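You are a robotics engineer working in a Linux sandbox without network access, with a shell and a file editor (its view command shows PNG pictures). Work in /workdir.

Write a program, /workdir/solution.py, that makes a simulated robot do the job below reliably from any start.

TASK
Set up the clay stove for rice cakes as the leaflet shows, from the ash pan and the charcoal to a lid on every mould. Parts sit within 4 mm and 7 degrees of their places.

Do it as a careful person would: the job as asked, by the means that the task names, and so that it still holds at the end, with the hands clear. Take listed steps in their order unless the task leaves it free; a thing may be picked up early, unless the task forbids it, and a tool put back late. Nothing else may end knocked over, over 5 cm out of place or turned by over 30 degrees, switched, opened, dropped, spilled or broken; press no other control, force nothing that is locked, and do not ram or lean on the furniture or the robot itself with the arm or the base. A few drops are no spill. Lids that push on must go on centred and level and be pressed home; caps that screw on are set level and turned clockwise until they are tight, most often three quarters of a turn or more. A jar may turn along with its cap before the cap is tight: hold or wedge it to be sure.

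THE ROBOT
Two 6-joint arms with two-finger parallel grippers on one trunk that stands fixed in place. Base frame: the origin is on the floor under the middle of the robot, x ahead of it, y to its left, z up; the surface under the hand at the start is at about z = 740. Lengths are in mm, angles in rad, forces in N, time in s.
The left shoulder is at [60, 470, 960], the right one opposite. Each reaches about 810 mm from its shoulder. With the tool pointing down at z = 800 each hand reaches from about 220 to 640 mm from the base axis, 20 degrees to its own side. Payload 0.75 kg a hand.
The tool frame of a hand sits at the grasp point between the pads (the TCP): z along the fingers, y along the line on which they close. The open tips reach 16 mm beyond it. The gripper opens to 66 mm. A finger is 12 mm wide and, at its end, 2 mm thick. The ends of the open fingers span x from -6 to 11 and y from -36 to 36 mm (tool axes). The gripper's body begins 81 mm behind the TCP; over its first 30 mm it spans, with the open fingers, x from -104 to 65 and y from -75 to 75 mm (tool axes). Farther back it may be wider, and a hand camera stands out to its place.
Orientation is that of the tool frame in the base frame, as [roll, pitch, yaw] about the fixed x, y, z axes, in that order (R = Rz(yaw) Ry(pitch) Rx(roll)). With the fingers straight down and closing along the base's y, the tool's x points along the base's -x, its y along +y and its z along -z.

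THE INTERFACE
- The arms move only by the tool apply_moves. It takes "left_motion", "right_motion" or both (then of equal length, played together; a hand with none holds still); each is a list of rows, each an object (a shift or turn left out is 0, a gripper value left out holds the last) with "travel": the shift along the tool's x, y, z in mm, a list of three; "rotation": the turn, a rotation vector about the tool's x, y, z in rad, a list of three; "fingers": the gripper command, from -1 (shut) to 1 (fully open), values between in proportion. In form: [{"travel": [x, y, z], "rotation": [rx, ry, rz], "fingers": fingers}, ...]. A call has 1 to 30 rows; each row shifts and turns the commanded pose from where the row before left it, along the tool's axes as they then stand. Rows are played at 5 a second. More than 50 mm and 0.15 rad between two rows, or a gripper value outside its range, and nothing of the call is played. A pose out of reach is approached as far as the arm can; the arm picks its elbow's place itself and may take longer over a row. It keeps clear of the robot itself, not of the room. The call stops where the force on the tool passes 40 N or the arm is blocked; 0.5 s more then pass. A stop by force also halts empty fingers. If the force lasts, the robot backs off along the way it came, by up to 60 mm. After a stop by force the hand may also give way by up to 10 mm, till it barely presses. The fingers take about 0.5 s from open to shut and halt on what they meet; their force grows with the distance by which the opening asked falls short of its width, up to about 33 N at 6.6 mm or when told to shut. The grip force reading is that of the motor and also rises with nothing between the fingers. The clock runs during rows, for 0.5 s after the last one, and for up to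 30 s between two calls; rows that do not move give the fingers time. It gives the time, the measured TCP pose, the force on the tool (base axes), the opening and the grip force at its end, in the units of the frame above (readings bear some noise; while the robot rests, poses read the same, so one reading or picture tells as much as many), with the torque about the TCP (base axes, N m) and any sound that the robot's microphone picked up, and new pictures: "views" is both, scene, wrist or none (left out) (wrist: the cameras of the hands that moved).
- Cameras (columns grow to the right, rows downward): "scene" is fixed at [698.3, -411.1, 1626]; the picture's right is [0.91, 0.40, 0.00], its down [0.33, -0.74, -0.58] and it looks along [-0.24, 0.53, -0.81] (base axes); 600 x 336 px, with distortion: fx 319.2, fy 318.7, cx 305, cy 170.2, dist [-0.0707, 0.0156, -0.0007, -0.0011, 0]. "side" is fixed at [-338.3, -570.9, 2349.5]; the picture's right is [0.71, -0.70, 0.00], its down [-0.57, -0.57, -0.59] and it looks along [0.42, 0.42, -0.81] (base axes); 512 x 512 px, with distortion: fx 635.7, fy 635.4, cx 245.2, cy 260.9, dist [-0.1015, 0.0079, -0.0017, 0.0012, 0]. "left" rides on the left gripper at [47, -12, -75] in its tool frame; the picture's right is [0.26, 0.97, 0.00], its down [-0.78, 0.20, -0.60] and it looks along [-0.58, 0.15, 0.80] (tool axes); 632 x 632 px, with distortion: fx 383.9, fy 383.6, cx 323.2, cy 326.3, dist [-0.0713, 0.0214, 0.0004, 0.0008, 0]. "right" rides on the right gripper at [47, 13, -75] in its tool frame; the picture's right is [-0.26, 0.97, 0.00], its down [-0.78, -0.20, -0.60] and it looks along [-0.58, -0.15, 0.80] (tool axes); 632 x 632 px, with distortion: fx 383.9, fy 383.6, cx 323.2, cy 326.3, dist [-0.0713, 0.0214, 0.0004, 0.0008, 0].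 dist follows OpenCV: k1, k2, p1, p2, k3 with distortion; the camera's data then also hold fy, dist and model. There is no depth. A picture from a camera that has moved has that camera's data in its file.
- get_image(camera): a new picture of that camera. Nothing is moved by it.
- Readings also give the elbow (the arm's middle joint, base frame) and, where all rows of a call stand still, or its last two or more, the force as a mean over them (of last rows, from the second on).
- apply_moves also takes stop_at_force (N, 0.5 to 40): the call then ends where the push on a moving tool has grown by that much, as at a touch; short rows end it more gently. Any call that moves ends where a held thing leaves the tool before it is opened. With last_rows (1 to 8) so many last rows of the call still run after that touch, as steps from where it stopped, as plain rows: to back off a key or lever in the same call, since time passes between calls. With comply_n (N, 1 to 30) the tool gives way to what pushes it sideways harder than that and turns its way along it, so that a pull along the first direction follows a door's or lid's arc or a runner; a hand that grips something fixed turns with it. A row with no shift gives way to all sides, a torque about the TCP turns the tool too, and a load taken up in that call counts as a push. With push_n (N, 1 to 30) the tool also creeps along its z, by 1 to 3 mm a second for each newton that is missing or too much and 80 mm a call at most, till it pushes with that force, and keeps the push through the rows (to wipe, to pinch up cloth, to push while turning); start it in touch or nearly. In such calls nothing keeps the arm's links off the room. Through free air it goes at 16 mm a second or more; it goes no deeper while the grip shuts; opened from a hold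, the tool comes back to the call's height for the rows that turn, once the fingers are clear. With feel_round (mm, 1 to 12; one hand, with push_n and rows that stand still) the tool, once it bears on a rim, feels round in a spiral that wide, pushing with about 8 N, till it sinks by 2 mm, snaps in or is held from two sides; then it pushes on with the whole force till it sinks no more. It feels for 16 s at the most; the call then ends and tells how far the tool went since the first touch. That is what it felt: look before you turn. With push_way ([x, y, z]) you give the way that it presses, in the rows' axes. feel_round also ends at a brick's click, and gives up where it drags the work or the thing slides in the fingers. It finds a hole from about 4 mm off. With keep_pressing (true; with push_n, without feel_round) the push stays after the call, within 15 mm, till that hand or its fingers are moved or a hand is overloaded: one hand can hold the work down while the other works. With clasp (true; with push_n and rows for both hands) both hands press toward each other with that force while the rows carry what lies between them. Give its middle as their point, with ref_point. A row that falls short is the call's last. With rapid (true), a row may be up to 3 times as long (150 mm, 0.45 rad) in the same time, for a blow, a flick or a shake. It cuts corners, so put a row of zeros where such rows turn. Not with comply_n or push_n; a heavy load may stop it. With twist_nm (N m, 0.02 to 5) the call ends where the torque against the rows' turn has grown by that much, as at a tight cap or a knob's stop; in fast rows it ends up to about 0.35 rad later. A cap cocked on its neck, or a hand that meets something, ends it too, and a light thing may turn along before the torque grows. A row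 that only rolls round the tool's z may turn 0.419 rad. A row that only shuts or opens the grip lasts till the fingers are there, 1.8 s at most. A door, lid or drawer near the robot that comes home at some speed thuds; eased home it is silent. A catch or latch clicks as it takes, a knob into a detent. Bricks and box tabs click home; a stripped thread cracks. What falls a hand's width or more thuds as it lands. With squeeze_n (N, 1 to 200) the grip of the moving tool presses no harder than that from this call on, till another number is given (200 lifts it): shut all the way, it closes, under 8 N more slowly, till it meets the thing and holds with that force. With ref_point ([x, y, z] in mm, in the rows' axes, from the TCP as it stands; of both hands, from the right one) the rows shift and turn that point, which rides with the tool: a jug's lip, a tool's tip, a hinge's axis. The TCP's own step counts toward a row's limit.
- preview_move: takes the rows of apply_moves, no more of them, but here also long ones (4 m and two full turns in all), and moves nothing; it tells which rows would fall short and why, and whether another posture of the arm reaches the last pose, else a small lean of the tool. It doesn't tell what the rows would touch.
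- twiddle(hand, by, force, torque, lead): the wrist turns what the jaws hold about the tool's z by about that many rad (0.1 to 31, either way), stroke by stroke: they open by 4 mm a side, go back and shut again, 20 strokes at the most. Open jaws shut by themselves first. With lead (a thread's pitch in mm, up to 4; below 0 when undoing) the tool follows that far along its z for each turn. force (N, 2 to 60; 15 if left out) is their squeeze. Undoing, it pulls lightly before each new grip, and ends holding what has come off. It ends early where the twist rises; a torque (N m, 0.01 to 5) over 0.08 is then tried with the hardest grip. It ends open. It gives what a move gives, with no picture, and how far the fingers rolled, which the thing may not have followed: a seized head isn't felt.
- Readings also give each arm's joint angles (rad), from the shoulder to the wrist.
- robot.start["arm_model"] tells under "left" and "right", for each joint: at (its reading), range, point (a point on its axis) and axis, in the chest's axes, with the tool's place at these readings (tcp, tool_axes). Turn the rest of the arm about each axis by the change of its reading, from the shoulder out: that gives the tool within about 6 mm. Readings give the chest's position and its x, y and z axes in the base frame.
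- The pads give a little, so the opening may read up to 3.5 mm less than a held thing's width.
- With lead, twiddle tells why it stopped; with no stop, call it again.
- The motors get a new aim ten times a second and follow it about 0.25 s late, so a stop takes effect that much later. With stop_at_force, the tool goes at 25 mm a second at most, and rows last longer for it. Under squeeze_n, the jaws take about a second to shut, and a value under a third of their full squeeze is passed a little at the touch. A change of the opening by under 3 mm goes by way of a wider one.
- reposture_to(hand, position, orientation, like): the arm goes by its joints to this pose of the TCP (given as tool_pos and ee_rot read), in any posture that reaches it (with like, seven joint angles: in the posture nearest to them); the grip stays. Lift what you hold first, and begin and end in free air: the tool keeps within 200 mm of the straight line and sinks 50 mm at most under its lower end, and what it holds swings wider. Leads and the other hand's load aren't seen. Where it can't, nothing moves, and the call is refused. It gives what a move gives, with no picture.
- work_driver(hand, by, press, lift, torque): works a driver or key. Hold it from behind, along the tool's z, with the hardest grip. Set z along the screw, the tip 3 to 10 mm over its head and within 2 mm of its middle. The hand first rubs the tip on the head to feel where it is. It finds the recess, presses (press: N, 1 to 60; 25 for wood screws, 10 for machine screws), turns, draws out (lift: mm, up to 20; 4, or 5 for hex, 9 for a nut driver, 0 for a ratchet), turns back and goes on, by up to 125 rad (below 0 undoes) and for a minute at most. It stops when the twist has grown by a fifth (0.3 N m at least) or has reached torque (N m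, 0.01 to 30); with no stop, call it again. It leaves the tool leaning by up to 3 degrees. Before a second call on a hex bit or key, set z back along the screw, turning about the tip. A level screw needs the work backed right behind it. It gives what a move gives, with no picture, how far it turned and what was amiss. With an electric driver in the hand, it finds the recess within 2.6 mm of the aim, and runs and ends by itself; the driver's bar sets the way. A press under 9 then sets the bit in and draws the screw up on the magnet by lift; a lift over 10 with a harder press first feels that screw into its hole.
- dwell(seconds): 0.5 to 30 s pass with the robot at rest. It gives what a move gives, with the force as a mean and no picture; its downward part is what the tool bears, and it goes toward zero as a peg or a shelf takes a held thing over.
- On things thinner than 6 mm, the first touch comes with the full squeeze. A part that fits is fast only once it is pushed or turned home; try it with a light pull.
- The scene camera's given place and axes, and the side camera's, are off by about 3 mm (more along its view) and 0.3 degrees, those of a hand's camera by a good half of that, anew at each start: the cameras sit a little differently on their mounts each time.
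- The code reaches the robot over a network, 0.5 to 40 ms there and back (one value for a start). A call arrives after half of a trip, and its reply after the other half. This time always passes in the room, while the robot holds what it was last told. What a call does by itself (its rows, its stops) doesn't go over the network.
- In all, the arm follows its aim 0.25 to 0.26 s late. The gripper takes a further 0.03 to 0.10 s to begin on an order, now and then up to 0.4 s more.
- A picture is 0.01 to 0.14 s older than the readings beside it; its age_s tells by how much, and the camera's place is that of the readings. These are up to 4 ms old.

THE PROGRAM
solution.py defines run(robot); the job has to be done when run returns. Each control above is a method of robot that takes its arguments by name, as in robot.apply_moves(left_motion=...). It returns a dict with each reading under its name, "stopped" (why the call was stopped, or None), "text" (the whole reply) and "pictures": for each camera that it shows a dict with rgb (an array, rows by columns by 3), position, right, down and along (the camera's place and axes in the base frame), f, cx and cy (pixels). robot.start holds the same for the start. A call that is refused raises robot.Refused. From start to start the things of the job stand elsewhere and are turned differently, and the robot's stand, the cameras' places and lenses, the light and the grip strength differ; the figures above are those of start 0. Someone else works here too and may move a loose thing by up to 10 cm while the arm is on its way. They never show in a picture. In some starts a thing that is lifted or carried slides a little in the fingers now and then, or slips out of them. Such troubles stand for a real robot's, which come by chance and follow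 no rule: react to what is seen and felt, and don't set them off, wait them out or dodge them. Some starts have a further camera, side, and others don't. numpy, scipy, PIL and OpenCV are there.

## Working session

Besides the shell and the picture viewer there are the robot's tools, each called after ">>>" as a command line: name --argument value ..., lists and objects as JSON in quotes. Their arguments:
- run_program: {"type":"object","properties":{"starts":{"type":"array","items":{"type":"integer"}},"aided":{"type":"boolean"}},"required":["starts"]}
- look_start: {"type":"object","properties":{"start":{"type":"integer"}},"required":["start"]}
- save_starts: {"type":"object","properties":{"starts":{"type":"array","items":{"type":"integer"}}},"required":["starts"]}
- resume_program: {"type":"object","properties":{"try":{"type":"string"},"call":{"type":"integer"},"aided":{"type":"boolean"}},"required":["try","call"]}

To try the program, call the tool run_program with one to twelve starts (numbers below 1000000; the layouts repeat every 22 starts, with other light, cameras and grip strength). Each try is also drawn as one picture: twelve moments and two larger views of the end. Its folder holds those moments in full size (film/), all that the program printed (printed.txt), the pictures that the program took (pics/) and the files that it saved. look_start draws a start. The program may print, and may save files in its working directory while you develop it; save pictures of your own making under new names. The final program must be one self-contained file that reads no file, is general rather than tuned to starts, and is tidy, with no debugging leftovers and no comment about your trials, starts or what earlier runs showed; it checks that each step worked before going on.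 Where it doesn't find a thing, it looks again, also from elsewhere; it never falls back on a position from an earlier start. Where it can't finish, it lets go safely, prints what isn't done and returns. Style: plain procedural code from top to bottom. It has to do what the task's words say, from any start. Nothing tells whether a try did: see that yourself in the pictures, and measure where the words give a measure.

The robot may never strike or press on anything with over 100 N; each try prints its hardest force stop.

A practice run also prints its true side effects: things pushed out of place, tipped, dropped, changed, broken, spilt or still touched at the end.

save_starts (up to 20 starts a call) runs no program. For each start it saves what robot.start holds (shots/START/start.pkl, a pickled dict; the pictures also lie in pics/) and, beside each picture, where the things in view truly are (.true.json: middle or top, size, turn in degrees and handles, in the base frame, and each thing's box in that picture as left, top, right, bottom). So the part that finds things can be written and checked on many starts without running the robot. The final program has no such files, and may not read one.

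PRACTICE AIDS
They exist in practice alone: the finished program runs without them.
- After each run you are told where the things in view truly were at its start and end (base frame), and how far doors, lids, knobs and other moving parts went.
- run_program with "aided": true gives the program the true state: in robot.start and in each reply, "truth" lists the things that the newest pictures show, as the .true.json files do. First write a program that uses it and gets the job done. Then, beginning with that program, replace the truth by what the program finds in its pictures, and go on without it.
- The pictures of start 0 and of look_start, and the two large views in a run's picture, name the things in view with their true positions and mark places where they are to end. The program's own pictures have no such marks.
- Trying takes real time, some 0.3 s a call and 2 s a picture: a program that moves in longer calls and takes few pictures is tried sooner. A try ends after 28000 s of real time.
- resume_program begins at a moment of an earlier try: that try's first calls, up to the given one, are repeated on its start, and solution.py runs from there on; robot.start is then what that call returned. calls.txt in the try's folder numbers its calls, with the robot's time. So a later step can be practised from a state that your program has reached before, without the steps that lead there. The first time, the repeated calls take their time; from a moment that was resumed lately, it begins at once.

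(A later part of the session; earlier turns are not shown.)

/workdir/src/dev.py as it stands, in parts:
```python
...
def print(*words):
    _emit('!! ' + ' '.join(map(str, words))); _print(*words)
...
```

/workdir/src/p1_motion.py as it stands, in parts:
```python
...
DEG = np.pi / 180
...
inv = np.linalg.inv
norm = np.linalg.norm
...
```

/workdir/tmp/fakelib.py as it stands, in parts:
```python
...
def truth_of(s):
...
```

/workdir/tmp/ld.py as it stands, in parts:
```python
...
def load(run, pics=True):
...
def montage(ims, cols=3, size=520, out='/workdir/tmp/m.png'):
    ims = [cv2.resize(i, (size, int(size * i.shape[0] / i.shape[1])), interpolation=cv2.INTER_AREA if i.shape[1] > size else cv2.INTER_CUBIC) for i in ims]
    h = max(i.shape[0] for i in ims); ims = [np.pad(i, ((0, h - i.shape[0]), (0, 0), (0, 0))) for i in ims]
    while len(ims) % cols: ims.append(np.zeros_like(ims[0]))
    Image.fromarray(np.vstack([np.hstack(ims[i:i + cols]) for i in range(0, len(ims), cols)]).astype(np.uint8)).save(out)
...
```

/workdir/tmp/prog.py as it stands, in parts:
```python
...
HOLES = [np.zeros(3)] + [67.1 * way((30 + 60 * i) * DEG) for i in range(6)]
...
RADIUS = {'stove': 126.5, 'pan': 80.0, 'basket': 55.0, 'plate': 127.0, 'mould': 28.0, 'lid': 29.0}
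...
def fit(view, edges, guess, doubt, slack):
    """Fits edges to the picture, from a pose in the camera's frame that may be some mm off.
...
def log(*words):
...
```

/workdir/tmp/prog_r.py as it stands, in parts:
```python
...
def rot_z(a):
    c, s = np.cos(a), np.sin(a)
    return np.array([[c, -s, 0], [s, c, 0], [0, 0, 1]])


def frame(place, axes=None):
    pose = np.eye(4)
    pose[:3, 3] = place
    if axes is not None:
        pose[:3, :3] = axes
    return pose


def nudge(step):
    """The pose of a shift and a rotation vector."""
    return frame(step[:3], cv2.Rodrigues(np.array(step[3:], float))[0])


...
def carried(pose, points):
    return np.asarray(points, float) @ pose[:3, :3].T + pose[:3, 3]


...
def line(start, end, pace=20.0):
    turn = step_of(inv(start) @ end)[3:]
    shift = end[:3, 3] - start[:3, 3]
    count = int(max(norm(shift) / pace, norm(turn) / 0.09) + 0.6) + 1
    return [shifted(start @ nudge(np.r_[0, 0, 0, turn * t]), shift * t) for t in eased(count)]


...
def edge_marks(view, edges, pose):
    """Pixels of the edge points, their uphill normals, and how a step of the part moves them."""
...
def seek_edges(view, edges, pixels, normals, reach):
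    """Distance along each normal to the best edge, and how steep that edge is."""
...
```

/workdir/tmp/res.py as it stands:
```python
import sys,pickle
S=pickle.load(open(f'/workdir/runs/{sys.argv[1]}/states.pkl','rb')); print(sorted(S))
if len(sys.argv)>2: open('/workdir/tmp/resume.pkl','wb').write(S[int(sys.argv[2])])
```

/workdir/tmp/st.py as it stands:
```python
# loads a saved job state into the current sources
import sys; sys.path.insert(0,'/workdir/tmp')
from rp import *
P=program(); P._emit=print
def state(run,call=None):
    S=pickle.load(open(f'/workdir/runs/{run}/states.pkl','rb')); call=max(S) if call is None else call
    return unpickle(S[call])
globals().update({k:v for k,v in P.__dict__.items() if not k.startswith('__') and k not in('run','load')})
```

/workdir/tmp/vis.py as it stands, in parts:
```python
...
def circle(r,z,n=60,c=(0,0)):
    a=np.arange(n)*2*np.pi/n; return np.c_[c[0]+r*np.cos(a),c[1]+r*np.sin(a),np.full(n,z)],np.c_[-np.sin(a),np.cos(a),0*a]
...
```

```bash
cd /workdir/tmp; cat > b2.py <<'E'
from st import *
V=[Record(**v) for f in sorted(glob.glob('views_*.pkl')) for v in pickle.load(open(f,'rb'))]
def layers(v):
    rgb=v.rgb.astype(np.float32); r=rgb[...,0]; v.layers=np.dstack([r-rgb[...,2],rgb[...,1:].mean(2),-np.minimum(r,110)])
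H=np.array(HOLES)
def ring_dir(e):
    k=norm(e[:,None,:2]-H[:,:2],axis=2).argmin(1); isin=norm(e[:,:2]-H[k,:2],axis=1)<25
    return H[k]/67.1*isin[:,None]
for ctx in ('on','held','in'):
    res=[]
    for v in V:
        if v.ctx!=ctx or v.plate[2]<.8: continue
        pose,e,_=v.plate
        if norm(pose[:3,3])>380: continue
        layers(v); e=e.copy(); G=np.eye(int(e[:,10].max())+1)[e[:,10].astype(int)]; rd=ring_dir(e); dr=0
        atstove=(e[:,9]==1).all()
        for it in range(5):
            px,nr,pull=edge_marks(v,e,pose); sc=v.lens['f']/norm(pose[:3,3]); w=max(2.5,sc); off,steep=seek_edges(v,e,px,nr,w)
            J=np.c_[pull,(pull[:,:3]*rd).sum(1),G]; wt=np.clip((steep-1.5)/4,0,1)/(1+(off/(.45*w))**2)**2/(.3*w)**2
            A=J.T*wt@J+np.diag([1e-3]*3+[1]*3+[1e-2]+[1/.3**2]*G.shape[1]); x=np.linalg.solve(A,J.T*wt@off); pose=pose@nudge(x[:6]); e[:,:3]+=x[6]*rd; dr+=x[6]
        res.append((atstove,67.1+dr,np.sqrt(inv(A)[6,6]),norm(pose[:3,3]),v.run[-2:],v.call,x[7:])); del v.layers
    for at in (0,1):
        r=[x for x in res if x[0]==at]
        if r:
            a=np.array([x[1:4] for x in r]); print(ctx,at,len(r),'ring',np.average(a[:,0],weights=1/a[:,1]**2).round(2),'sd',a[:,0].std().round(2),'formal',np.median(a[:,1]).round(2))
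            for run in sorted({x[4] for x in r}): print('   ',run,[(round(x[1],1),int(x[3])) for x in r if x[4]==run][:7])
E
python b2.py | sed 's/np.float64//g'
```

```text
on 0 49 ring 67.23 sd 0.28 formal 0.27
    23 [((65.9), 309), ((67.3), 240), ((67.3), 236), ((67.1), 248)]
    24 [((67.3), 372), ((67.0), 340), ((67.3), 307), ((66.8), 288), ((67.4), 368), ((67.2), 256), ((67.1), 247)]
    27 [((67.5), 335), ((67.1), 251)]
    30 [((67.5), 350), ((67.7), 303), ((67.5), 290), ((67.3), 347), ((67.1), 249)]
    34 [((67.5), 362), ((67.5), 376), ((67.1), 327), ((67.0), 290), ((67.4), 265), ((67.3), 295), ((67.3), 216)]
    40 [((66.8), 247), ((67.0), 266), ((67.0), 354), ((66.8), 348), ((67.1), 250)]
    t3 [((67.2), 167), ((67.3), 317), ((67.2), 174), ((67.2), 168), ((67.2), 167), ((67.2), 246)]
    t4 [((67.4), 343), ((67.3), 282), ((67.4), 328), ((67.6), 282), ((67.3), 273), ((67.6), 283), ((67.3), 286)]
held 0 7 ring 67.14 sd 0.06 formal 0.14
    23 [((67.3), 113)]
    24 [((67.2), 107)]
    27 [((67.1), 113)]
    30 [((67.1), 109)]
    34 [((67.1), 107)]
    t3 [((67.1), 106)]
    t4 [((67.1), 106)]
held 1 19 ring 67.01 sd 0.05 formal 0.17
    23 [((67.0), 113), ((67.0), 113)]
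    24 [((67.0), 106), ((67.0), 106)]
    27 [((67.1), 113), ((67.1), 114)]
    30 [((67.0), 108), ((67.0), 108)]
    34 [((67.0), 107), ((67.1), 107)]
    40 [((66.9), 115), ((66.9), 115)]
    t3 [((66.9), 105), ((67.0), 105)]
    t4 [((67.1), 105), ((67.1), 105), ((67.1), 106), ((67.0), 106), ((67.1), 106)]
in 1 83 ring 67.09 sd 0.44 formal 0.31
    23 [((67.2), 244), ((67.0), 138), ((67.1), 171), ((67.1), 172), ((66.9), 156), ((67.3), 204), ((67.1), 179)]
    24 [((67.2), 250), ((67.0), 153), ((66.9), 128), ((67.0), 179), ((66.9), 149), ((66.9), 124), ((67.0), 176)]
    27 [((67.4), 254), ((67.0), 151), ((67.0), 125), ((67.2), 181), ((67.0), 153), ((67.0), 124), ((67.1), 174)]
    30 [((67.4), 251), ((67.3), 250), ((67.3), 252), ((67.1), 153), ((67.0), 128), ((67.1), 182), ((67.0), 151)]
    34 [((67.4), 249), ((67.0), 155), ((67.0), 128), ((67.3), 182), ((67.0), 134), ((67.1), 166), ((67.2), 182)]
    40 [((67.1), 243), ((67.0), 146), ((67.0), 128), ((67.0), 179), ((67.9), 283), ((67.0), 179), ((67.0), 160)]
    t3 [((67.3), 244), ((67.1), 148), ((67.1), 125), ((67.2), 182), ((66.9), 145), ((67.0), 176), ((67.1), 174)]
    t4 [((67.5), 241), ((67.5), 246), ((67.5), 247), ((67.1), 145), ((67.0), 126), ((67.2), 181), ((67.1), 180)]
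```

```bash
cd /workdir/tmp; cat > b3.py <<'E'
from st import *
V=[Record(**v) for f in sorted(glob.glob('views_*.pkl')) for v in pickle.load(open(f,'rb'))]
def layers(v):
    rgb=v.rgb.astype(np.float32); r=rgb[...,0]; v.layers=np.dstack([r-rgb[...,2],rgb[...,1:].mean(2),-np.minimum(r,110)])
    v.slopes = [cv2.GaussianBlur(cv2.Sobel(v.layers, -1, 1 - i, i, scale=1 / 8), (0, 0), 1.2) for i in (0, 1)]
def truepose(t): return frame([*t['centre'][:2],t['foot_top_z'][0]],rot_z(t['yaw']*DEG))
for v in V:
    if not v.stove or 'stove' not in v.truth or 'plate' not in v.truth: continue
    T=inv(truepose(v.truth['stove']))@truepose(v.truth['plate'])
    if norm(T[:2,3])>10: continue
    layers(v); D=np.diag([5,5,5,.03,.03,.03])**2
    s=fit(v,v.stove[1],v.stove[0],D,1); p=fit(v,v.plate[1],v.plate[0],D,1); R=truepose(v.truth['stove'])[:3,:3]
    free=inv(s.pose)@p.pose; M=inv(v.stove_map)@v.plate_map; eye=R@inv(v.stove[0])[:3,3]
    print(v.run[-2:],v.call,v.ctx.ljust(4),'eye',eye.round(),'true',R@T[:3,3]-[0,0,112],'free-true',(R@(free[:3,3]-T[:3,3])).round(1),'map-true',(R@(M[:3,3]-T[:3,3])).round(1),'sd st',np.sqrt(np.diag(s.doubt)[:3]).round(1),'pl',np.sqrt(np.diag(p.doubt)[:3]).round(1),np.bincount(v.stove[1][:,10].astype(int),minlength=9))
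    del v.layers, v.slopes
E
python b3.py | grep -E "^(40|30|34|27)" | cut -c1-200
```

```text
27 85 held eye [-62.  17. 250.] true [ 1.  1. 42.] free-true [4.5 2.2 1.6] map-true [-0.6 -0.2  1.6] sd st [0.4 2.2 1.3] pl [0.1 0.1 0.2] [ 6  0 10  0  0  0  0  0  0]
27 92 in   eye [-64.  16. 359.] true [ 1. -0.  0.] free-true [-1.1 -0.2  2.2] map-true [-0.8 -0.2  2.1] sd st [0.3 0.2 0.5] pl [0.1 0.1 0.3] [64  0  4  0  0  0 12  0  0]
27 98 in   eye [-43. -10. 258.] true [ 1. -0.  0.] free-true [-0.4 -0.7  1.8] map-true [-0.9 -0.3  1.7] sd st [1.6 1.  1. ] pl [0.1 0.1 0.2] [27  0  0  0  0  0  0  0  0]
27 99 in   eye [-42. -12. 231.] true [ 1. -0.  0.] free-true [-0.9 -0.1  0.5] map-true [-0.9 -0.3  1.4] sd st [2.6 3.1 1.9] pl [0.1 0.1 0.2] [22  0  0  0  0  0  0  0  0]
27 109 in   eye [-42. -11. 289.] true [ 1. -0.  0.] free-true [ 0.2 -0.2  1.6] map-true [-0.8 -0.3  1.5] sd st [0.2 0.2 0.3] pl [0.  0.  0.2] [52  0  0  0  0  0  0  0  0]
27 117 in   eye [-27.  31. 262.] true [ 1. -0.  0.] free-true [-0.5  0.3  1. ] map-true [-0.6 -0.2  1.3] sd st [1.4 1.1 1.2] pl [0.1 0.1 0.4] [16  0  0  0  0  0  2  0  0]
27 118 in   eye [-23.  28. 232.] true [ 1. -0.  0.] free-true [-1.9 -0.5 -0. ] map-true [-0.6 -0.2  1.3] sd st [0.9 0.7 1.1] pl [0.3 0.2 0.8] [18  0  0  0  0  0  6  0  0]
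27 127 in   eye [-18.  27. 285.] true [ 1. -0.  0.] free-true [-1.3 -0.   0.6] map-true [-0.6 -0.1  1.3] sd st [1.1 1.  0.9] pl [0.1 0.1 0.4] [31  0  0  0  0  0  8  0  0]
27 135 in   eye [-101.   25.  263.] true [ 1. -0.  0.] free-true [-0.8  0.1  1.1] map-true [-0.6 -0.1  1.2] sd st [1.  0.7 1.2] pl [0.1 0.1 0.2] [41  0 13  0  0  0  5  0  0]
27 136 in   eye [-100.   22.  237.] true [ 1. -0.  0.] free-true [-0.5  0.1  0.9] map-true [-0.6 -0.   1.1] sd st [0.9 0.4 0.9] pl [0.1 0.1 0.2] [40  0 11  0  0  0  3  0  0]
27 145 in   eye [-101.   22.  289.] true [ 1. -0.  0.] free-true [-0.7 -0.3  1.9] map-true [-0.7 -0.   1.1] sd st [0.8 0.7 1.1] pl [0.1 0.2 0.3] [48  0 16  0  0  0  6  0  0]
30 105 in   eye [-47. -15. 360.] true [ 1. -2.  0.] free-true [ 0.3 -0.2  2.2] map-true [-0.1  0.1  2.2] sd st [0.5 0.5 0.5] pl [0.1 0.1 0.4] [60  0 14  0  0  0  5  0  0]
30 106 in   eye [-34.  30. 359.] true [ 1. -2.  0.] free-true [-0.1 -0.1  2.2] map-true [-0.   0.2  2.1] sd st [0.5 0.5 0.5] pl [0.1 0.1 0.4] [60  0  9  0  0  0  5  0  0]
30 121 in   eye [-38.  38. 360.] true [-0.  0.  0.] free-true [0.4 0.3 2.3] map-true [0.4 0.6 2.3] sd st [0.4 0.5 0.6] pl [0.1 0.1 0.4] [58  0  0  0  0  0  7  0  0]
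30 127 in   eye [-45.   2. 260.] true [-0.  0.  0.] free-true [0.2 0.5 1.5] map-true [0.2 0.5 1.5] sd st [1.8 1.  1.1] pl [0.1 0.1 0.2] [28  0  0  0  0  0  0  0  0]
30 128 in   eye [-44.   2. 233.] true [-0.  0.  0.] free-true [-0.4  1.7  1.1] map-true [0.1 0.4 1.3] sd st [2.5 1.8 0.9] pl [0.1 0.  0.2] [23  0  0  0  0  0  0  0  0]
30 134 in   eye [-44.  -1. 290.] true [-0. -2.  0.] free-true [ 0.3 -0.5  1.4] map-true [0.  1.8 1.4] sd st [0.2 0.2 0.3] pl [0.1 0.  0.2] [52  0  0  0  0  0  0  0  0]
30 140 in   eye [ -8.  30. 261.] true [-0. -2.  0.] free-true [0.3 0.4 1. ] map-true [0.2 1.5 1.2] sd st [1.2 1.  1.1] pl [0.1 0.1 0.4] [15  0  0  0  0  0  3  0  0]
30 141 in   eye [ -7.  29. 235.] true [-0. -2.  0.] free-true [-0.1  0.9  0.3] map-true [0.3 1.4 1.1] sd st [0.9 0.7 1.1] pl [0.3 0.2 0.9] [17  0  0  0  0  0  7  0  0]
30 149 in   eye [ -5.  28. 289.] true [-0. -2.  0.] free-true [0.6 0.2 0.9] map-true [0.4 1.2 1.1] sd st [1.1 1.1 0.9] pl [0.1 0.1 0.4] [30  0  0  0  0  0  8  0  0]
30 156 in   eye [-89.  39. 259.] true [-0. -2.  0.] free-true [0.6 0.4 0. ] map-true [0.5 1.1 1.1] sd st [1.3 0.3 1.4] pl [0.1 0.1 0.3] [39  0 13  0  0  0  5  0  0]
30 157 in   eye [-88.  39. 233.] true [-0. -2.  0.] free-true [ 0.7 -0.7  1.4] map-true [0.5 1.1 1. ] sd st [1.1 0.2 1.1] pl [0.1 0.1 0.2] [36  0 11  0  0  0  5  0  0]
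30 163 in   eye [-88.  40. 286.] true [ 0. -3.  0.] free-true [ 0.7  1.6 -0. ] map-true [0.5 1.9 1. ] sd st [1.2 0.4 1.3] pl [0.1 0.1 0.3] [45  0 15  0  0  0  6  0  0]
34 222 in   eye [-46.  38. 355.] true [ 1. -2.  0.] free-true [-0.   0.2  2.2] map-true [-0.1  0.6  2. ] sd st [0.4 0.5 0.5] pl [0.1 0.1 0.4] [61  0  9  0  0  0  6  0  0]
34 230 in   eye [-45.   3. 262.] true [ 1. -2.  0.] free-true [-0.2 -0.3  1.3] map-true [-0.2  0.6  1.5] sd st [1.5 0.9 0.9] pl [0.1 0.1 0.2] [30  0  0  0  0  0  0  0  0]
34 231 in   eye [-48.   5. 232.] true [ 1. -2.  0.] free-true [-0.7  0.8  0.7] map-true [-0.3  0.5  1.2] sd st [2.6 2.  1. ] pl [0.1 0.1 0.2] [23  0  0  0  0  0  0  0  0]
34 240 in   eye [-51.   2. 288.] true [ 1. -2.  0.] free-true [0.4 0.3 1.5] map-true [-0.3  0.5  1.3] sd st [0.2 0.1 0.3] pl [0.1 0.  0.2] [51  0  0  0  0  0  0  0  0]
34 256 in   eye [-44.  16. 271.] true [ 1. -2.  0.] free-true [0.2 1.5 0.2] map-true [-0.2  0.6  1.2] sd st [1.2 0.4 1.2] pl [0.2 0.2 0.5] [33  0  0  0  0  0  5  0  0]
34 265 in   eye [-110.   58.  244.] true [ 1. -2.  0.] free-true [-0.3  0.6  1.1] map-true [-0.2  0.7  1.1] sd st [1.1 0.6 1. ] pl [0.1 0.1 0.2] [41  4 10  0  0  0  1  0  0]
34 266 in   eye [-108.   56.  220.] true [ 1. -2.  0.] free-true [-0.9  0.1  1.2] map-true [-0.2  0.7  1. ] sd st [1.  0.5 0.9] pl [0.1 0.1 0.2] [38  3  9  0  0  0  0  0  0]
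34 273 in   eye [-121.   62.  273.] true [ 1. -2.  0.] free-true [-0.5  0.6  1.5] map-true [-0.2  0.7  1. ] sd st [1.  0.7 1.1] pl [0.1 0.2 0.3] [45  7 11  0  0  0  5  0  0]
40 70 held eye [-48.  54. 247.] true [-1. -3. 43.] free-true [ 0.5 -2.6  2.3] map-true [-0.4  0.7  2.5] sd st [1.8 0.4 1.3] pl [0.1 0.1 0.2] [9 0 6 0 0 0 5 0 0]
40 83 in   eye [-49.  65. 343.] true [ 1. -2.  0.] free-true [-0.7  0.6  1.6] map-true [-0.6  0.8  1.6] sd st [0.3 0.3 0.5] pl [0.1 0.1 0.3] [58  0  6  0  0  0  5  0  0]
40 90 in   eye [-54.  16. 248.] true [ 1. -2.  0.] free-true [-1.2  0.4  0.9] map-true [-0.6  0.7  1.1] sd st [0.9 2.7 1.1] pl [0.1 0.1 0.2] [27  0  0  0  0  0  0  0  0]
40 91 in   eye [-54.  16. 228.] true [ 1. -2.  0.] free-true [-1.   0.4  0.5] map-true [-0.7  0.7  0.8] sd st [2.3 3.6 1.5] pl [0.1 0.1 0.2] [24  0  0  0  0  0  0  0  0]
40 100 in   eye [-58.  21. 281.] true [ 1. -2.  0.] free-true [-0.7  0.1  1.2] map-true [-0.8  0.6  0.9] sd st [0.2 0.3 0.3] pl [0.  0.1 0.2] [46  0  0  0  0  0  4  0  0]
40 102 in   eye [-224. -388.  167.] true [ 1. -2.  0.] free-true [-6.2 -6.6  1.1] map-true [-0.6  0.4  0.6] sd st [1.  1.1 0.6] pl [2.5 1.9 0.4] [ 8 16  0 15 17 11  7  0  0]
40 112 in   eye [-222. -169.  170.] true [ 1. -2.  0.] free-true [-2.6 -2.6 -0.3] map-true [-0.7  0.3  0.3] sd st [1.3 0.6 0.6] pl [1.1 1.  0.3] [17 17  3  9 12  2  2  0  0]
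40 121 in   eye [-74.  69. 260.] true [ 1. -2.  0.] free-true [-1.1 -0.2  1.2] map-true [-0.7  0.4  0.3] sd st [0.2 1.  1. ] pl [0.1 0.1 0.2] [40  0 10  0  0  0  8  0  0]
40 122 in   eye [-76.  69. 235.] true [ 1. -2.  0.] free-true [-0.8  0.2  0.6] map-true [-0.8  0.4  0.3] sd st [0.2 1.  0.9] pl [0.1 0.1 0.2] [40  0 10  0  0  0  5  0  0]
40 128 in   eye [-79.  69. 286.] true [ 1. -2.  0.] free-true [-1.2  0.5  1.4] map-true [-0.8  0.4  0.4] sd st [0.2 0.2 0.4] pl [0.1 0.1 0.2] [50  0 17  0  0  0  9  0  0]
40 130 in   eye [-124. -356.  166.] true [ 1. -2.  0.] free-true [-2.6 -3.6  0.7] map-true [-0.7  0.3  0.3] sd st [1.1 1.3 0.8] pl [4.1 2.6 0.7] [12 11  0  9 11  7  3  0  0]
40 148 in   eye [-105.  -23.  259.] true [ 1. -2.  0.] free-true [-0.8 -0.   0.8] map-true [-0.8  0.3  0.3] sd st [0.2 0.1 0.4] pl [0.1 0.1 0.2] [53  0 26  0  0  0  0  0  0]
40 149 in   eye [-107.  -24.  233.] true [ 1. -2.  0.] free-true [-0.7 -0.4  0.8] map-true [-0.8  0.3  0.3] sd st [0.6 0.4 0.7] pl [0.2 0.1 0.3] [50  0 23  0  0  0  0  0  0]
40 156 in   eye [-106.  -25.  286.] true [ 1. -2.  0.] free-true [-0.9 -0.1  1. ] map-true [-0.8  0.2  0.3] sd st [0.2 0.1 0.4] pl [0.1 0.2 0.3] [69  0 28  0  0  0  8  0  0]
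```

```bash
cd /workdir; sed -n 1,200p runs/016_start42/dev.txt | cut -c1-190 | tail -32; python - <<'E'
import pickle,numpy as np
np.set_printoptions(precision=2,suppress=True,linewidth=190)
L=pickle.load(open('runs/016_start42/log.pkl','rb'))
for i in range(50,70):
    n,kw,r=L[i]; pan=[t for t in r.get('truth',[]) if t['name']=='ash pan']
    print(i,n,len(kw.get('left_motion',[])),np.array(r['left_joint angles']),r['left_tool_pos'],r['left_force'],r['stopped'],[(t['centre'],t['tilt'],t['foot_top_z']) for t in pan])
E
```

```text
54   nose [125.7   1.8  -1.3]
55   hold L t25 [ 1.7 -5.  -2.  -5.5 -0.3 -0.9] S0.87 op 12.9 [st72]
55   nose [121.9   1.8  -3.2]
56   hold L t25 [ 1.9 -5.  -1.8 -5.4 -0.5 -1. ] S0.91 op 12.9 [st70]
56   nose [120.5   0.6  -0.9]
57   nose [126.    1.7  -1.5]
58   hold L t25 [ 1.8 -5.1 -1.9 -5.4 -0.3 -1. ] S0.91 op 12.9 [st75]
58   nose [121.2   2.8  -2.7]
59   hold L t25 [ 2.1 -5.  -1.7 -5.2 -0.6 -1.2] S0.91 op 12.9 [st69]
59   nose [120.4   1.8  -1.5]
60   in [0 0 0 0] [114.2  -8.7   2.7] [-16.4, 12.8, 3.0]
62   hold L t26 [ 1.1 -6.   0.4 -4.  -0.2 -0.4] S0.79 op 12.9 [st71]
63   nose [125.2   3.   -4.9]
64   hold L t24 [ 0.7 -6.3  0.5 -4.2 -0.1  0. ] S0.71 op 12.9 []
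64   nose [124.7   1.1  -4. ]
65   hold L t24 [-0.2 -6.4  0.6 -4.1 -0.3  0.8] S0.74 op 12.9 []
65   nose [118.3   2.5  -3.2]
66   in [0 0 0 0] [115.1  -9.1   4.8] [-16.2, 12.3, 3.4]
68   hold L t25 [  1.7 -15.1 -14.  -17.7  -1.1  -0.4] S0.76 op 12.9 []
68 !! row 1 steps farther than a row can; nothing moved
69 !! row 1 steps farther than a row can; nothing moved
70 !! row 1 steps farther than a row can; nothing moved
71 !! row 1 steps farther than a row can; nothing moved
72 !! row 1 steps farther than a row can; nothing moved
73 !! row 1 steps farther than a row can; nothing moved
74 !! row 1 steps farther than a row can; nothing moved
75 !! row 1 steps farther than a row can; nothing moved
76 !! row 1 steps farther than a row can; nothing moved
77 !! row 1 steps farther than a row can; nothing moved
78 !! row 1 steps farther than a row can; nothing moved
79 !! row 1 steps farther than a row can; nothing moved
83 !! Not done: 1 plate, 1 basket, 1 pan, 7 mould, 7 lid
50 apply_moves 30 [-0.08 -0.27  0.    2.76  0.56  0.44 -1.18] [273.6, 442.6, 837.7] [0.8, -0.9, 3.3] None [([321.0, 412.0, 827.0], 2, [808.0, 846.0])]
51 apply_moves 2 [-0.09 -0.19  0.    2.78  0.7   0.36 -1.33] [273.2, 442.8, 822.6] [0.2, 0.1, 3.4] None [([321.0, 413.0, 812.0], 2, [794.0, 831.0])]
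52 apply_moves 3 [-0.03 -0.01  0.    2.78  1.27  0.24 -1.86] [282.3, 432.9, 793.9] [0.6, 1.6, 1.9] None [([327.0, 404.0, 783.0], 2, [765.0, 801.0])]
53 apply_moves 4 [-0.03  0.12  0.    2.79  1.92  0.23 -2.52] [285.6, 433.1, 773.8] [1.4, 1.0, 1.8] None [([328.0, 404.0, 762.0], 2, [744.0, 781.0])]
54 apply_moves 1 [-0.05  0.12  0.    2.82  2.22  0.32 -2.82] [291.4, 431.7, 778.7] [2.5, -2.1, 0.3] None [([333.0, 402.0, 771.0], 3, [751.0, 792.0])]
55 apply_moves 2 [-0.03  0.12  0.    2.82  2.28  0.32 -2.85] [294.3, 430.3, 778.3] [-7.0, 1.5, 2.9] None [([337.0, 401.0, 771.0], 3, [750.0, 792.0])]
56 apply_moves 2 [-0.03  0.13  0.    2.81  2.23  0.32 -2.8 ] [292.6, 427.8, 777.2] [-9.5, 2.4, 3.1] None [([335.0, 399.0, 770.0], 3, [749.0, 790.0])]
57 apply_moves 1 [-0.05  0.12  0.    2.83  2.25  0.33 -2.84] [289.7, 431.6, 778.5] [6.6, 0.1, -3.8] None [([332.0, 403.0, 771.0], 3, [751.0, 792.0])]
58 apply_moves 2 [-0.03  0.12  0.    2.82  2.28  0.32 -2.85] [293.3, 429.1, 779.0] [-4.8, 1.7, 2.0] None [([335.0, 400.0, 772.0], 3, [751.0, 793.0])]
59 apply_moves 2 [-0.04  0.13  0.    2.82  2.24  0.32 -2.81] [293.4, 428.9, 777.7] [-9.7, -0.2, 4.6] None [([336.0, 400.0, 771.0], 3, [750.0, 792.0])]
60 apply_moves 5 [ 0.05  0.15  0.    2.8   2.38  0.28 -2.85] [294.9, 418.8, 771.6] [-16.4, 12.8, 3.0] None [([336.0, 391.0, 767.0], 6, [744.0, 791.0])]
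61 apply_moves 2 [ 0.    0.14  0.    2.83  2.37  0.31 -2.89] [286.0, 427.5, 771.9] [5.8, 0.0, -5.8] None [([328.0, 400.0, 768.0], 6, [744.0, 792.0])]
62 apply_moves 3 [-0.06  0.15  0.    2.84  2.35  0.36 -2.94] [289.2, 434.0, 773.7] [1.7, -2.6, 2.4] None [([331.0, 406.0, 771.0], 8, [745.0, 798.0])]
63 apply_moves 1 [-0.03  0.12  0.    2.81  2.17  0.29 -2.74] [291.8, 429.2, 777.6] [-1.0, 2.2, -6.8] None [([333.0, 401.0, 774.0], 6, [749.0, 799.0])]
64 apply_moves 2 [-0.02  0.12  0.    2.81  2.16  0.29 -2.72] [292.0, 427.7, 776.8] [-5.6, 0.8, 4.1] None [([334.0, 400.0, 773.0], 6, [748.0, 797.0])]
65 apply_moves 2 [-0.    0.13  0.    2.79  2.16  0.29 -2.72] [296.3, 423.1, 777.0] [-5.0, 0.5, 2.1] None [([337.0, 394.0, 773.0], 7, [748.0, 798.0])]
66 apply_moves 5 [ 0.07  0.16  0.    2.78  2.29  0.26 -2.77] [292.9, 413.6, 769.8] [-16.2, 12.3, 3.4] None [([334.0, 385.0, 767.0], 7, [741.0, 792.0])]
67 apply_moves 2 [ 0.01  0.15  0.    2.82  2.29  0.29 -2.83] [283.6, 423.8, 769.1] [6.4, -0.4, -6.5] None [([324.0, 395.0, 766.0], 7, [740.0, 792.0])]
68 apply_moves 3 [-0.05  0.15  0.    2.82  2.25  0.33 -2.87] [290.5, 430.6, 773.3] [0.5, -0.2, -4.1] None [([330.0, 401.0, 772.0], 9, [744.0, 801.0])]
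69 apply_moves 0 [-0.05  0.15  0.    2.82  2.25  0.33 -2.87] [290.8, 430.6, 773.4] [0.4, 0.3, -4.1] None [([330.0, 401.0, 773.0], 9, [744.0, 801.0])]
```

```bash
cd /workdir; head -12 runs/016_start42/dev.txt | cut -c1-200; echo; head -20 runs/016_start26/dev.txt | cut -c1-200; cat tmp/t50.py; cd tmp; python res.py 016_start42; python res.py 016_start26; grep -h -E "turn wanted|drag" ../runs/016_start{23,24,27,30,34,40}/dev.txt | cut -c1-150
```

```text
13 door 3.141592653589793 0.59
13 turn wanted [151. -65.] now inf
22 drag -36.0 turned -29.7 shift [-30.  41.] planned [-24.  39.] from home [-32.  41.] goal [-2. 38.]
22 turn wanted [135. -40.] now inf
32 drag -23.0 turned -20.1 shift [32.  1.] planned [30. -4.] from home [-0. 42.] goal [-2. 38.]
32 turn wanted [116.   0.] now 136.0
33 take L t0 [st76] pan [258 430 740] S0.96 clock 86
38   hold L t0 [-0.1  0.7  0.9  0.2  0.8  0.1] S0.95 op 2.1 []
39   hold L t1 [-0.   0.9  0.9  0.3  1.  -0.2] S0.90 op 2.1 []
43 turn wanted [89.  0.] now 109.0
44 rehearse L t19 [st89]
45 take L t22 [] pan [287 460 740] S0.99 clock 113

11 door 3.141592653589793 0.72
11 turn wanted [155.  40.] now inf
20 drag 23.0 turned 20.4 shift [-30.   8.] planned [-29.   8.] from home [-30.   8.] goal [-20.   0.]
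20 turn wanted [170.  35.] now inf
29 drag 38.0 turned 30.3 shift [ 45. -30.] planned [ 46. -15.] from home [ 15. -22.] goal [-20.   0.]
29 turn wanted [139.   0.] now 159.0
31 take R t0 [st96] mould [ 333 -110  740] S1.00 clock 84
35   hold R t0 [-0.2  0.1  0.5  0.8 -1.6 -0.1] S0.91 op 56.6 [st98]
36   hold R t2 [-0.3  0.3  0.7  1.1 -1.6 -0.1] S1.00 op 56.6 []
41 take R t0 [st98] lid [323 -28 740] S1.00 clock 101
45   hold R t0 [-0.  -0.   1.6  0.1 -0.  -0.2] S1.00 op 16.4 [st78]
46   hold R t0 [-0.1 -0.   1.7  0.2 -0.1 -0.2] S1.00 op 16.4 []
50 !! no arm can bring a pan to its place
53 turn wanted [78.  0.] now 98.0
53 !! no arm can bring a pan to its place
56 turn wanted [78.  0.] now 98.0
56 !! no arm can bring a pan to its place
59 turn wanted [78.  0.] now 98.0
59 !! no arm can bring a pan to its place
61 turn wanted [78.  0.] now 98.0
from st import *
import sys
job=state(sys.argv[1], int(sys.argv[2]))
for t in job.things: print(t.kind, np.round(spot(t)), t.sightings, t.misses, bool(t.base))
L=load(sys.argv[1])
print([ (t['name'], t.get('middle') or t.get('top')) for t in L[0][2]['truth']])
[13, 43]
[11, 53, 56, 59, 61, 63, 65, 67, 69, 71]
11 turn wanted [120. 110.] now inf
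20 drag 30.0 turned 28.9 shift [ 32. -12.] planned [ 35. -18.] from home [ 32. -13.] goal [-0. 37.]
20 turn wanted [108.  90.] now inf
30 drag 33.0 turned 20.9 shift [-41.  18.] planned [-42.   9.] from home [-9.  4.] goal [-0. 37.]
30 turn wanted [143.  55.] now inf
39 drag 30.0 turned 26.3 shift [-32.  31.] planned [-31.  24.] from home [-41.  35.] goal [-0. 37.]
39 turn wanted [150.  30.] now inf
50 drag 33.0 turned 27.2 shift [47. -8.] planned [42. -8.] from home [ 6. 27.] goal [-0. 37.]
50 turn wanted [163.   5.] now inf
61 drag 8.0 turned 4.7 shift [-8.  3.] planned [-10.   2.] from home [-2. 31.] goal [-0. 37.]
61 turn wanted [63.  0.] now 83.0
71 turn wanted [34.  0.] now 54.0
11 turn wanted [ 98. -55.] now inf
21 drag -30.0 turned -24.6 shift [-36.  31.] planned [-26.  30.] from home [-36.  30.] goal [-26.  26.]
21 turn wanted [136. -35.] now inf
30 drag -38.0 turned -34.1 shift [ 52. -10.] planned [ 47. -15.] from home [16. 20.] goal [-26.  26.]
30 turn wanted [29.  0.] now 49.0
40 drag 0.0 turned 1.6 shift [-37.  10.] planned [-47.   7.] from home [-21.  30.] goal [-26.  26.]
40 turn wanted [61.  0.] now 81.0
50 turn wanted [31.  0.] now 51.0
17 turn wanted [ 66. -60.] now inf
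26 drag -33.0 turned -28.5 shift [ 1. 44.] planned [ 1. 43.] from home [ 1. 43.] goal [-1. 38.]
26 turn wanted [80.  0.] now 100.0
36 turn wanted [49.  0.] now 69.0
11 turn wanted [ 98. -65.] now inf
20 drag -36.0 turned -29.9 shift [ 2. 47.] planned [ 4. 46.] from home [ 1. 46.] goal [-1. 38.]
20 turn wanted [114. -25.] now inf
29 drag -28.0 turned -20.0 shift [ 18. -29.] planned [  9. -35.] from home [19. 18.] goal [-1. 38.]
29 turn wanted [28.  0.] now 48.0
38 drag 0.0 turned 0.8 shift [-15.  14.] planned [-22.  23.] from home [ 4. 32.] goal [-1. 38.]
38 turn wanted [64.  0.] now 84.0
49 turn wanted [64.  0.] now 84.0
60 turn wanted [34.  0.] now 54.0
11 turn wanted [153. -55.] now inf
21 drag -30.0 turned -26.6 shift [-5. 43.] planned [-2. 39.] from home [-2. 43.] goal [ 3. 38.]
21 turn wanted [ 201. -100.] now inf
30 drag -36.0 turned -27.4 shift [ 27. -34.] planned [ 15. -44.] from home [25.  9.] goal [ 3. 38.]
30 turn wanted [146.   5.] now inf
39 drag 8.0 turned 5.6 shift [-10.   6.] planned [-10.   3.] from home [15. 16.] goal [ 3. 38.]
39 turn wanted [48.  0.] now 68.0
48 drag 0.0 turned 1.2 shift [-8. 11.] planned [-14.  26.] from home [ 7. 27.] goal [ 3. 38.]
48 turn wanted [141.  -5.] now inf
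57 drag -8.0 turned -4.4 shift [8. 4.] planned [8. 7.] from home [15. 31.] goal [ 3. 38.]
57 turn wanted [154. -70.] now inf
66 drag -38.0 turned -27.0 shift [-15. -39.] planned [-19. -45.] from home [-1. -8.] goal [ 3. 38.]
66 turn wanted [147. -45.] now inf
76 drag -25.0 turned -18.9 shift [18. 31.] planned [16. 29.] from home [17. 23.] goal [ 3. 38.]
76 turn wanted [145. -25.] now inf
85 drag -28.0 turned -21.8 shift [-30.  28.] planned [-24.  27.] from home [-13.  52.] goal [ 3. 38.]
85 turn wanted [ 218. -175.] now inf
95 drag -38.0 turned -29.7 shift [ 32. -38.] planned [ 24. -42.] from home [20. 13.] goal [ 3. 38.]
95 turn wanted [163.  30.] now inf
107 drag 33.0 turned 28.0 shift [-29.  38.] planned [-25.  35.] from home [-9. 52.] goal [ 3. 38.]
117 turn wanted [195. 165.] now inf
126 drag 36.0 turned 28.2 shift [ 28. -40.] planned [ 27. -38.] from home [19. 11.] goal [ 3. 38.]
126 turn wanted [147.  40.] now inf
137 drag 23.0 turned 17.3 shift [-26.  23.] planned [-20.  22.] from home [-7. 34.] goal [ 3. 38.]
137 turn wanted [181. 120.] now inf
146 drag 33.0 turned 26.0 shift [ 40. -28.] planned [ 38. -19.] from home [33.  6.] goal [ 3. 38.]
146 turn wanted [43.  0.] now 63.0
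155 drag 0.0 turned -0.1 shift [-27.  24.] planned [-33.  35.] from home [ 6. 31.] goal [ 3. 38.]
155 turn wanted [74.  0.] now 94.0
167 turn wanted [44.  0.] now 64.0
11 turn wanted [54.  0.] now 74.0
```

```bash
cd /workdir/tmp; cat fakelib.py | head -60; cat fakeall.sh; ls
```

```text
# kinematic dry run with true state instead of pictures
import sys; sys.path.insert(0,'/workdir/tmp')
from off import *
import off, traceback
G=off.__dict__
def truth_of(s):
    T={}
    for f in glob.glob(f'/workdir/shots/{s}/pics/*.true.json')+glob.glob(f'/workdir/shots/{s}/*.true.json'):
        d=json.load(open(f)); d=d if isinstance(d,list) else d.get('things',d)
        for t in d: T[(t['name'],tuple(t['centre']))]=t
    W=[Record(kind=KIND[t['name']],pose=frame([*t['centre'][:2],TABLE],rot_z(t['yaw']*DEG)),base=None,by=None) for t in T.values() if t['name'] in KIND]
    rng=np.random.default_rng(s)
    for k in ('mould','lid'):
        while sum(w.kind==k for w in W)<7:
            st=[w for w in W if w.kind=='stove'][0].pose[:3,3]; p=np.array([rng.uniform(250,450),st[1]-rng.uniform(100,500),TABLE])
            if all(norm(w.pose[:3,3]-p)>RADIUS[w.kind]+50 for w in W): W.append(Record(kind=k,pose=frame(p),base=None,by=None))
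    return W
class Fake:
    class Refused(Exception): pass
    def __init__(s,n):
        s.start=pickle.load(open(f'/workdir/shots/{n}/start.pkl','rb')); s.W=truth_of(n); s.arms={k:new_arm(k) for k in('left','right')}; job=Record(arms=list(s.arms.values())); note(job,s.start)
        s.T={k:read_pose(job,a) for k,a in s.arms.items()}; s.open={k:66. for k in s.T}; s.clock=0; s.calls=0; s.pics=0; s.trail=[]; s.cpu=time.process_time()
    def reply(s):
        r=dict(stopped=None,text='',clock=s.clock,pictures={}); s.calls+=1
        for k,a in s.arms.items():
            q=ideal_joints(a,s.T[k]); r[k+'_joint angles']=np.insert(q*JOINT_SIGNS[k],2,0); r[k+'_opening']=s.open[k]; r[k+'_tool_pos']=s.T[k][:3,3]; r[k+'_ee_rot']=Rotation.from_matrix(s.T[k][:3,:3]).as_euler('xyz'); r[k+'_force']=np.zeros(3)
        return r
    def reposture_to(s,hand,position,orientation,like): s.T[hand]=frame(position,Rotation.from_euler('xyz',orientation).as_matrix()); s.clock+=.8; return s.reply()
    def apply_moves(s,views='none',**kw):
        s.clock+=.5; s.pics+=views=='wrist'
        for k,a in s.arms.items():
            for w in kw.get(k+'_motion',[]):
                s.T[k]=s.T[k]@nudge(np.r_[w.get('travel',[0,0,0]),w.get('rotation',[0,0,0])]); s.clock+=.2; s.trail.append((k,s.T[k]))
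                q=ideal_joints(a,s.T[k])
                if joint_room(q)<-.03: s.limits.append(f'LIMIT {k} {np.round(q,2)}')
                for t in s.W:
                    if t.by==k: t.pose=s.T[k]@t.grasp
                if 'fingers' in w:
                    s.open[k]=33*(w['fingers']+1); s.clock+=.4*(len(w)==1); pad=carried(s.T[k],PAD)
                    for t in s.W:
                        if t.by==k:
                            t.by=None
                            if t.kind=='stove': t.pose=frame([*t.pose[:2,3],TABLE],upright(t.pose)[:3,:3])
                            home=[w for w in s.W if w.kind=='stove'][0].pose@PAN_HOME
                            if t.kind=='pan' and norm((home-t.pose)[:3,3])<8: t.pose=home
                        elif s.open[k]<1:
                            p=carried(inv(t.pose),pad)
                            if (abs(norm(p[:2])-120)<4 and abs(p[2]-118)<4) if t.kind=='stove' else min(norm(p-h[0]) for h in HANDLING[t.kind].holds)<5:
                                if t.kind in('mould','lid','basket'): t.pose=frame(t.pose[:3,3],rot_z(bearing(s.T[k][:3,1])-np.pi/2))
                                t.by=k; t.grasp=inv(s.T[k])@t.pose; s.open[k]=13 if t.kind=='stove' else min(HANDLING[t.kind].holds,key=lambda h:norm(p-h[0]))[2]
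        return s.reply()
def fake_look(job,arm,seek=False):
    seek=True
    view=arm.view=Record(arm=arm); W=job.robot.W; C=inv(camera(arm))
    for w in W:
        if w.by: continue
        p=carried(C,w.pose[:3,3]+[0,0,100*(w.kind=='stove')]); vis=p[2]>0 and norm(p)<560 and np.abs(p[:2]/p[2]).max()<.8+RADIUS[w.kind]/p[2]*.5
        if not vis: continue
        c=[t for t in parts(job,w.kind) if norm(spot(t)-w.pose[:3,3])<25]
        if not c and not seek: continue
#!/bin/sh
cd /workdir; python -c "import sys; sys.path.insert(0,'tmp'); import off"; echo ${@:-$(seq 0 21)} | OMP_NUM_THREADS=1 xargs -P 2 -n 1 python tmp/fake.py 2>&1 | stdbuf -oL cut -c1-250
M.pkl
a.txt
acc.py
b2.py
b3.py
base.py
bundle.py
chk.py
col2.py
collect.py
crop.py
e1.py
e2.py
e3.py
e4.py
ed.py
exp.py
fake.py
fakeall.sh
fakelib.py
geo.py
groups.py
kin.py
lag.py
lag_test.py
lay.py
ld.py
lf.py
lm.py
m.png
m2.png
mont.py
off.py
ov
ov.py
panV.pkl
plate_views.pkl
prof
prog.py
prog_r.py
res.py
resume.pkl
rl.py
rp.py
src_015
src_c2
st.py
stoveV.pkl
stuck0.pkl
stuck1.pkl
stuck10.pkl
stuck11.pkl
stuck12.pkl
stuck13.pkl
stuck14.pkl
stuck15.pkl
stuck16.pkl
stuck17.pkl
stuck18.pkl
stuck19.pkl
stuck2.pkl
stuck20.pkl
stuck21.pkl
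stuck3.pkl
stuck4.pkl
stuck5.pkl
stuck6.pkl
stuck7.pkl
stuck8.pkl
stuck9.pkl
summ.py
survey_test.py
t1.py
t10.py
t11.py
t12.py
t13.py
t2.py
t20.py
t3.py
t30.py
t31.py
t32.py
t33.py
t34.py
t35.py
t4.py
t40.py
t41.py
t42.py
t43.py
t5.py
t50.py
t51.py
t52.py
t53.py
t54.py
t55.py
t56.py
t6.py
t7.py
t8.py
t9.py
trail0.pkl
trail1.pkl
trail10.pkl
trail11.pkl
trail12.pkl
trail13.pkl
trail14.pkl
trail15.pkl
trail16.pkl
trail17.pkl
trail18.pkl
trail19.pkl
trail2.pkl
trail20.pkl
trail21.pkl
trail3.pkl
trail4.pkl
trail5.pkl
trail6.pkl
trail7.pkl
trail8.pkl
trail9.pkl
v.py
vc.py
views_015_start3.pkl
views_015_start4.pkl
views_016_start23.pkl
views_016_start24.pkl
views_016_start27.pkl
views_016_start30.pkl
views_016_start34.pkl
views_016_start40.pkl
vis.py
vz.py
```

```bash
cd /workdir/tmp; sed -n 60,100p fakelib.py; cat fake.py; cat off.py; cat > t60.py <<'E'
from fakelib import *
ims=[]
for n in range(22):
    W=truth_of(n); im=np.full((420,760,3),255,np.uint8); s=.5
    px=lambda p:(int((900-p[1])*s),int((840-p[0])*s))
    cv2.line(im,px((200,900)),px((200,-620)),(150,150,150)); 
    for y in (470,-470): cv2.circle(im,px((60,y)),int(115*s),(0,0,0),1)
    for w in W:
        col={'stove':(200,60,0),'plate':(230,140,0),'basket':(0,0,0),'pan':(0,0,255),'mould':(200,0,0),'lid':(0,160,0)}[w.kind]
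        if w.kind=='pan': cv2.polylines(im,[np.array([px(carried(w.pose,[x,y,0])) for x,y in((-35,77),(35,77),(42,-38),(6,-38),(6,-78),(-6,-78),(-6,-38),(-42,-38))])],1,col,2)
        else: cv2.circle(im,px(w.pose[:3,3]),int(RADIUS[w.kind]*s*(.88 if w.kind=='plate' else 1)),col,2)
        if w.kind=='stove': cv2.line(im,px(w.pose[:3,3]),px(carried(w.pose,[0,-150,0])),col,3)
    cv2.putText(im,str(n),(700,50),0,1.5,(0,0,0),3); ims.append(im)
from ld import montage
montage(ims,cols=4,size=460)
E
python t60.py
```

```text
        if not c and not seek: continue
        t=c[0] if c else remember(job,w.kind,w.pose,np.ones(6))
        t.pose=inv(place(t.base))@w.pose if t.base else w.pose.copy(); t.seen=view; t.sightings+=1; t.misses=0; t.found=Record(support=1,surprise=0)
    if arm.held: arm.held.seen=view; arm.held.found=Record(support=1); arm.grasp=[w for w in W if w.by==arm.name][0].grasp.copy()
    return view
real_view=take_view
G['look']=fake_look; G['match']=lambda view,edges,pose:0.9*(pose[:3,1]@(inv(camera(view.arm))@[w for w in R.W if w.kind=='stove'][0].pose)[:3,1]>0); G['in_sight']=lambda v,e,p:np.ones(len(e),bool)
G['LAG_GUESS'][:]=0; G['DRAG_LAG']=0; G['learn_lag']=lambda *a:None
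quiet='-v' not in sys.argv
LINES=[]
if quiet: G['_emit']=LINES.append

def job_of(n):
    W=truth_of(n); job=fresh()
    for w in W: remember(job,w.kind,w.pose,np.ones(6),None,1)
    job.stove_home=spot(stove_of(job)).copy(); job.field=cv2.convexHull(np.float32([spot(t)[:2] for t in job.things])); return job
import sys; sys.path.insert(0,'/workdir/tmp')
from fakelib import *
import fakelib, collections
SAID=[]
def say(*w):
    if 'set up' in str(w[0]): return
    SAID.append(' '.join(map(str,w))); fakelib.JOB=JOBS[-1]
    pickle.dump([(t.kind,place(t),t.seated) for t in JOBS[-1].things],open(f'/workdir/tmp/stuck{n}.pkl','wb')); raise SystemError(SAID[-1]+' '+str([np.round(spot(t)[:2]).tolist() for t in JOBS[-1].things if not t.seated and t.kind in SAID[-1]]))
G['print']=say; JOBS=[]; su=G['set_up']; G['set_up']=lambda job:(JOBS.append(job),su(job))
for n in [int(a) for a in sys.argv[1:] if a[0]!='-'] or range(22):
    LINES.clear(); SAID.clear(); R=fakelib.R=Fake(n); st=[w for w in R.W if w.kind=='stove'][0]; p0=st.pose.copy(); R.limits=[]
    try: run(R)
    except Trouble as e: SAID.append('END '+str(e))
    except SystemError as e: SAID[:]=[str(e)]
    except Exception: print(''.join(traceback.format_exc().splitlines(True)[-5:]))
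    print(n,'t',int(R.clock),'cpu',int(time.process_time()-R.cpu),'moved',np.round((st.pose-p0)[:2,3]),'door',int(bearing(-st.pose[:3,1])/DEG),'in',sum(norm((w.pose-st.pose)[:2,3])<100 for w in R.W)-1,'drags',' '.join([l.split()[1][:-2] for l in LINES if l.startswith('drag')][:9]),'|',' '.join([l.split()[1]+l.split()[2][1:] for l in LINES if l.startswith('take')][:30]),dict(collections.Counter(SAID)) or '',R.limits[:1] or '',flush=True)
    pickle.dump(R.trail,open(f'/workdir/tmp/trail{n}.pkl','wb'))
import sys, time; sys.path.insert(0,'/workdir/tmp')
from ld import *
import glob, json
src=''.join(open(f).read() for f in sorted(glob.glob('/workdir/src/p[0-9]*.py'))+['/workdir/src/devlog.py'])
(os.path.exists("/workdir/tmp/prog.py") and open("/workdir/tmp/prog.py").read()==src) or open("/workdir/tmp/prog.py","w").write(src); exec(compile(src,"/workdir/tmp/prog.py","exec"))
np.set_printoptions(precision=2,suppress=True,linewidth=190)
KIND={'clay stove':'stove','ash pan':'pan','charcoal basket':'basket','mould plate':'plate','clay mould':'mould','mould lid':'lid'}
def fresh():
    return Record(arms=[new_arm('left'),new_arm('right')],things=[],kind=None,doubt=np.diag(np.tile(ERROR_SPREAD,2)**2))
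def draw(job,view,extra=()):
    im=np.clip(view.rgb,0,255); im=(255*(im/255)**.8); im[view.free==0]=im[view.free==0]*.6+[0,0,70]; im=cv2.resize(im.astype(np.uint8),None,fx=2,fy=2,interpolation=cv2.INTER_CUBIC)
    def pts(px,cols):
        for p,c in zip(px,cols): cv2.circle(im,(int((p[0]*2+.5)*16),int((p[1]*2+.5)*16)),22,c,-1,cv2.LINE_AA,4)
    for t in job.things:
        if t.seen is view: pts(project(view,carried(t.found.pose,t.found.edges[:,:3])),[(0,255,0) if o else (255,0,255) for o in t.found.on_edge])
        else:
            e,_=visible_edges(job,view,t,place(t))
            if len(e): pts(project(view,carried(inv(camera(view.arm))@place(t),e[:,:3])),[(0,200,255)]*len(e))
    for f in extra: pts(project(view,carried(f.pose,f.edges[:,:3])),[(255,255,0) if o else (255,0,0) for o in f.on_edge])
    return im[::-1,::-1].copy()
def compare(job,truth):
    out=[]
    for t in job.things:
        c=[u for u in truth if KIND.get(u['name'])==t.kind]; p=spot(t)
        u=min(c,key=lambda u:norm(u['centre'][:2]-p[:2])) if c else None
        out.append(f"{t.kind}{np.round(p[:2]).astype(int)}"+(f"e{np.round(p[:2]-u['centre'][:2]).astype(int)}" if u else '')+(f" yaw{wrap(bearing(t.pose[:3,0])-u['yaw']*DEG,np.pi)/DEG:.1f}" if t.kind in('stove','pan','plate') and u else '')+f" s{t.sightings}m{t.misses}")
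    return '; '.join(out)
```

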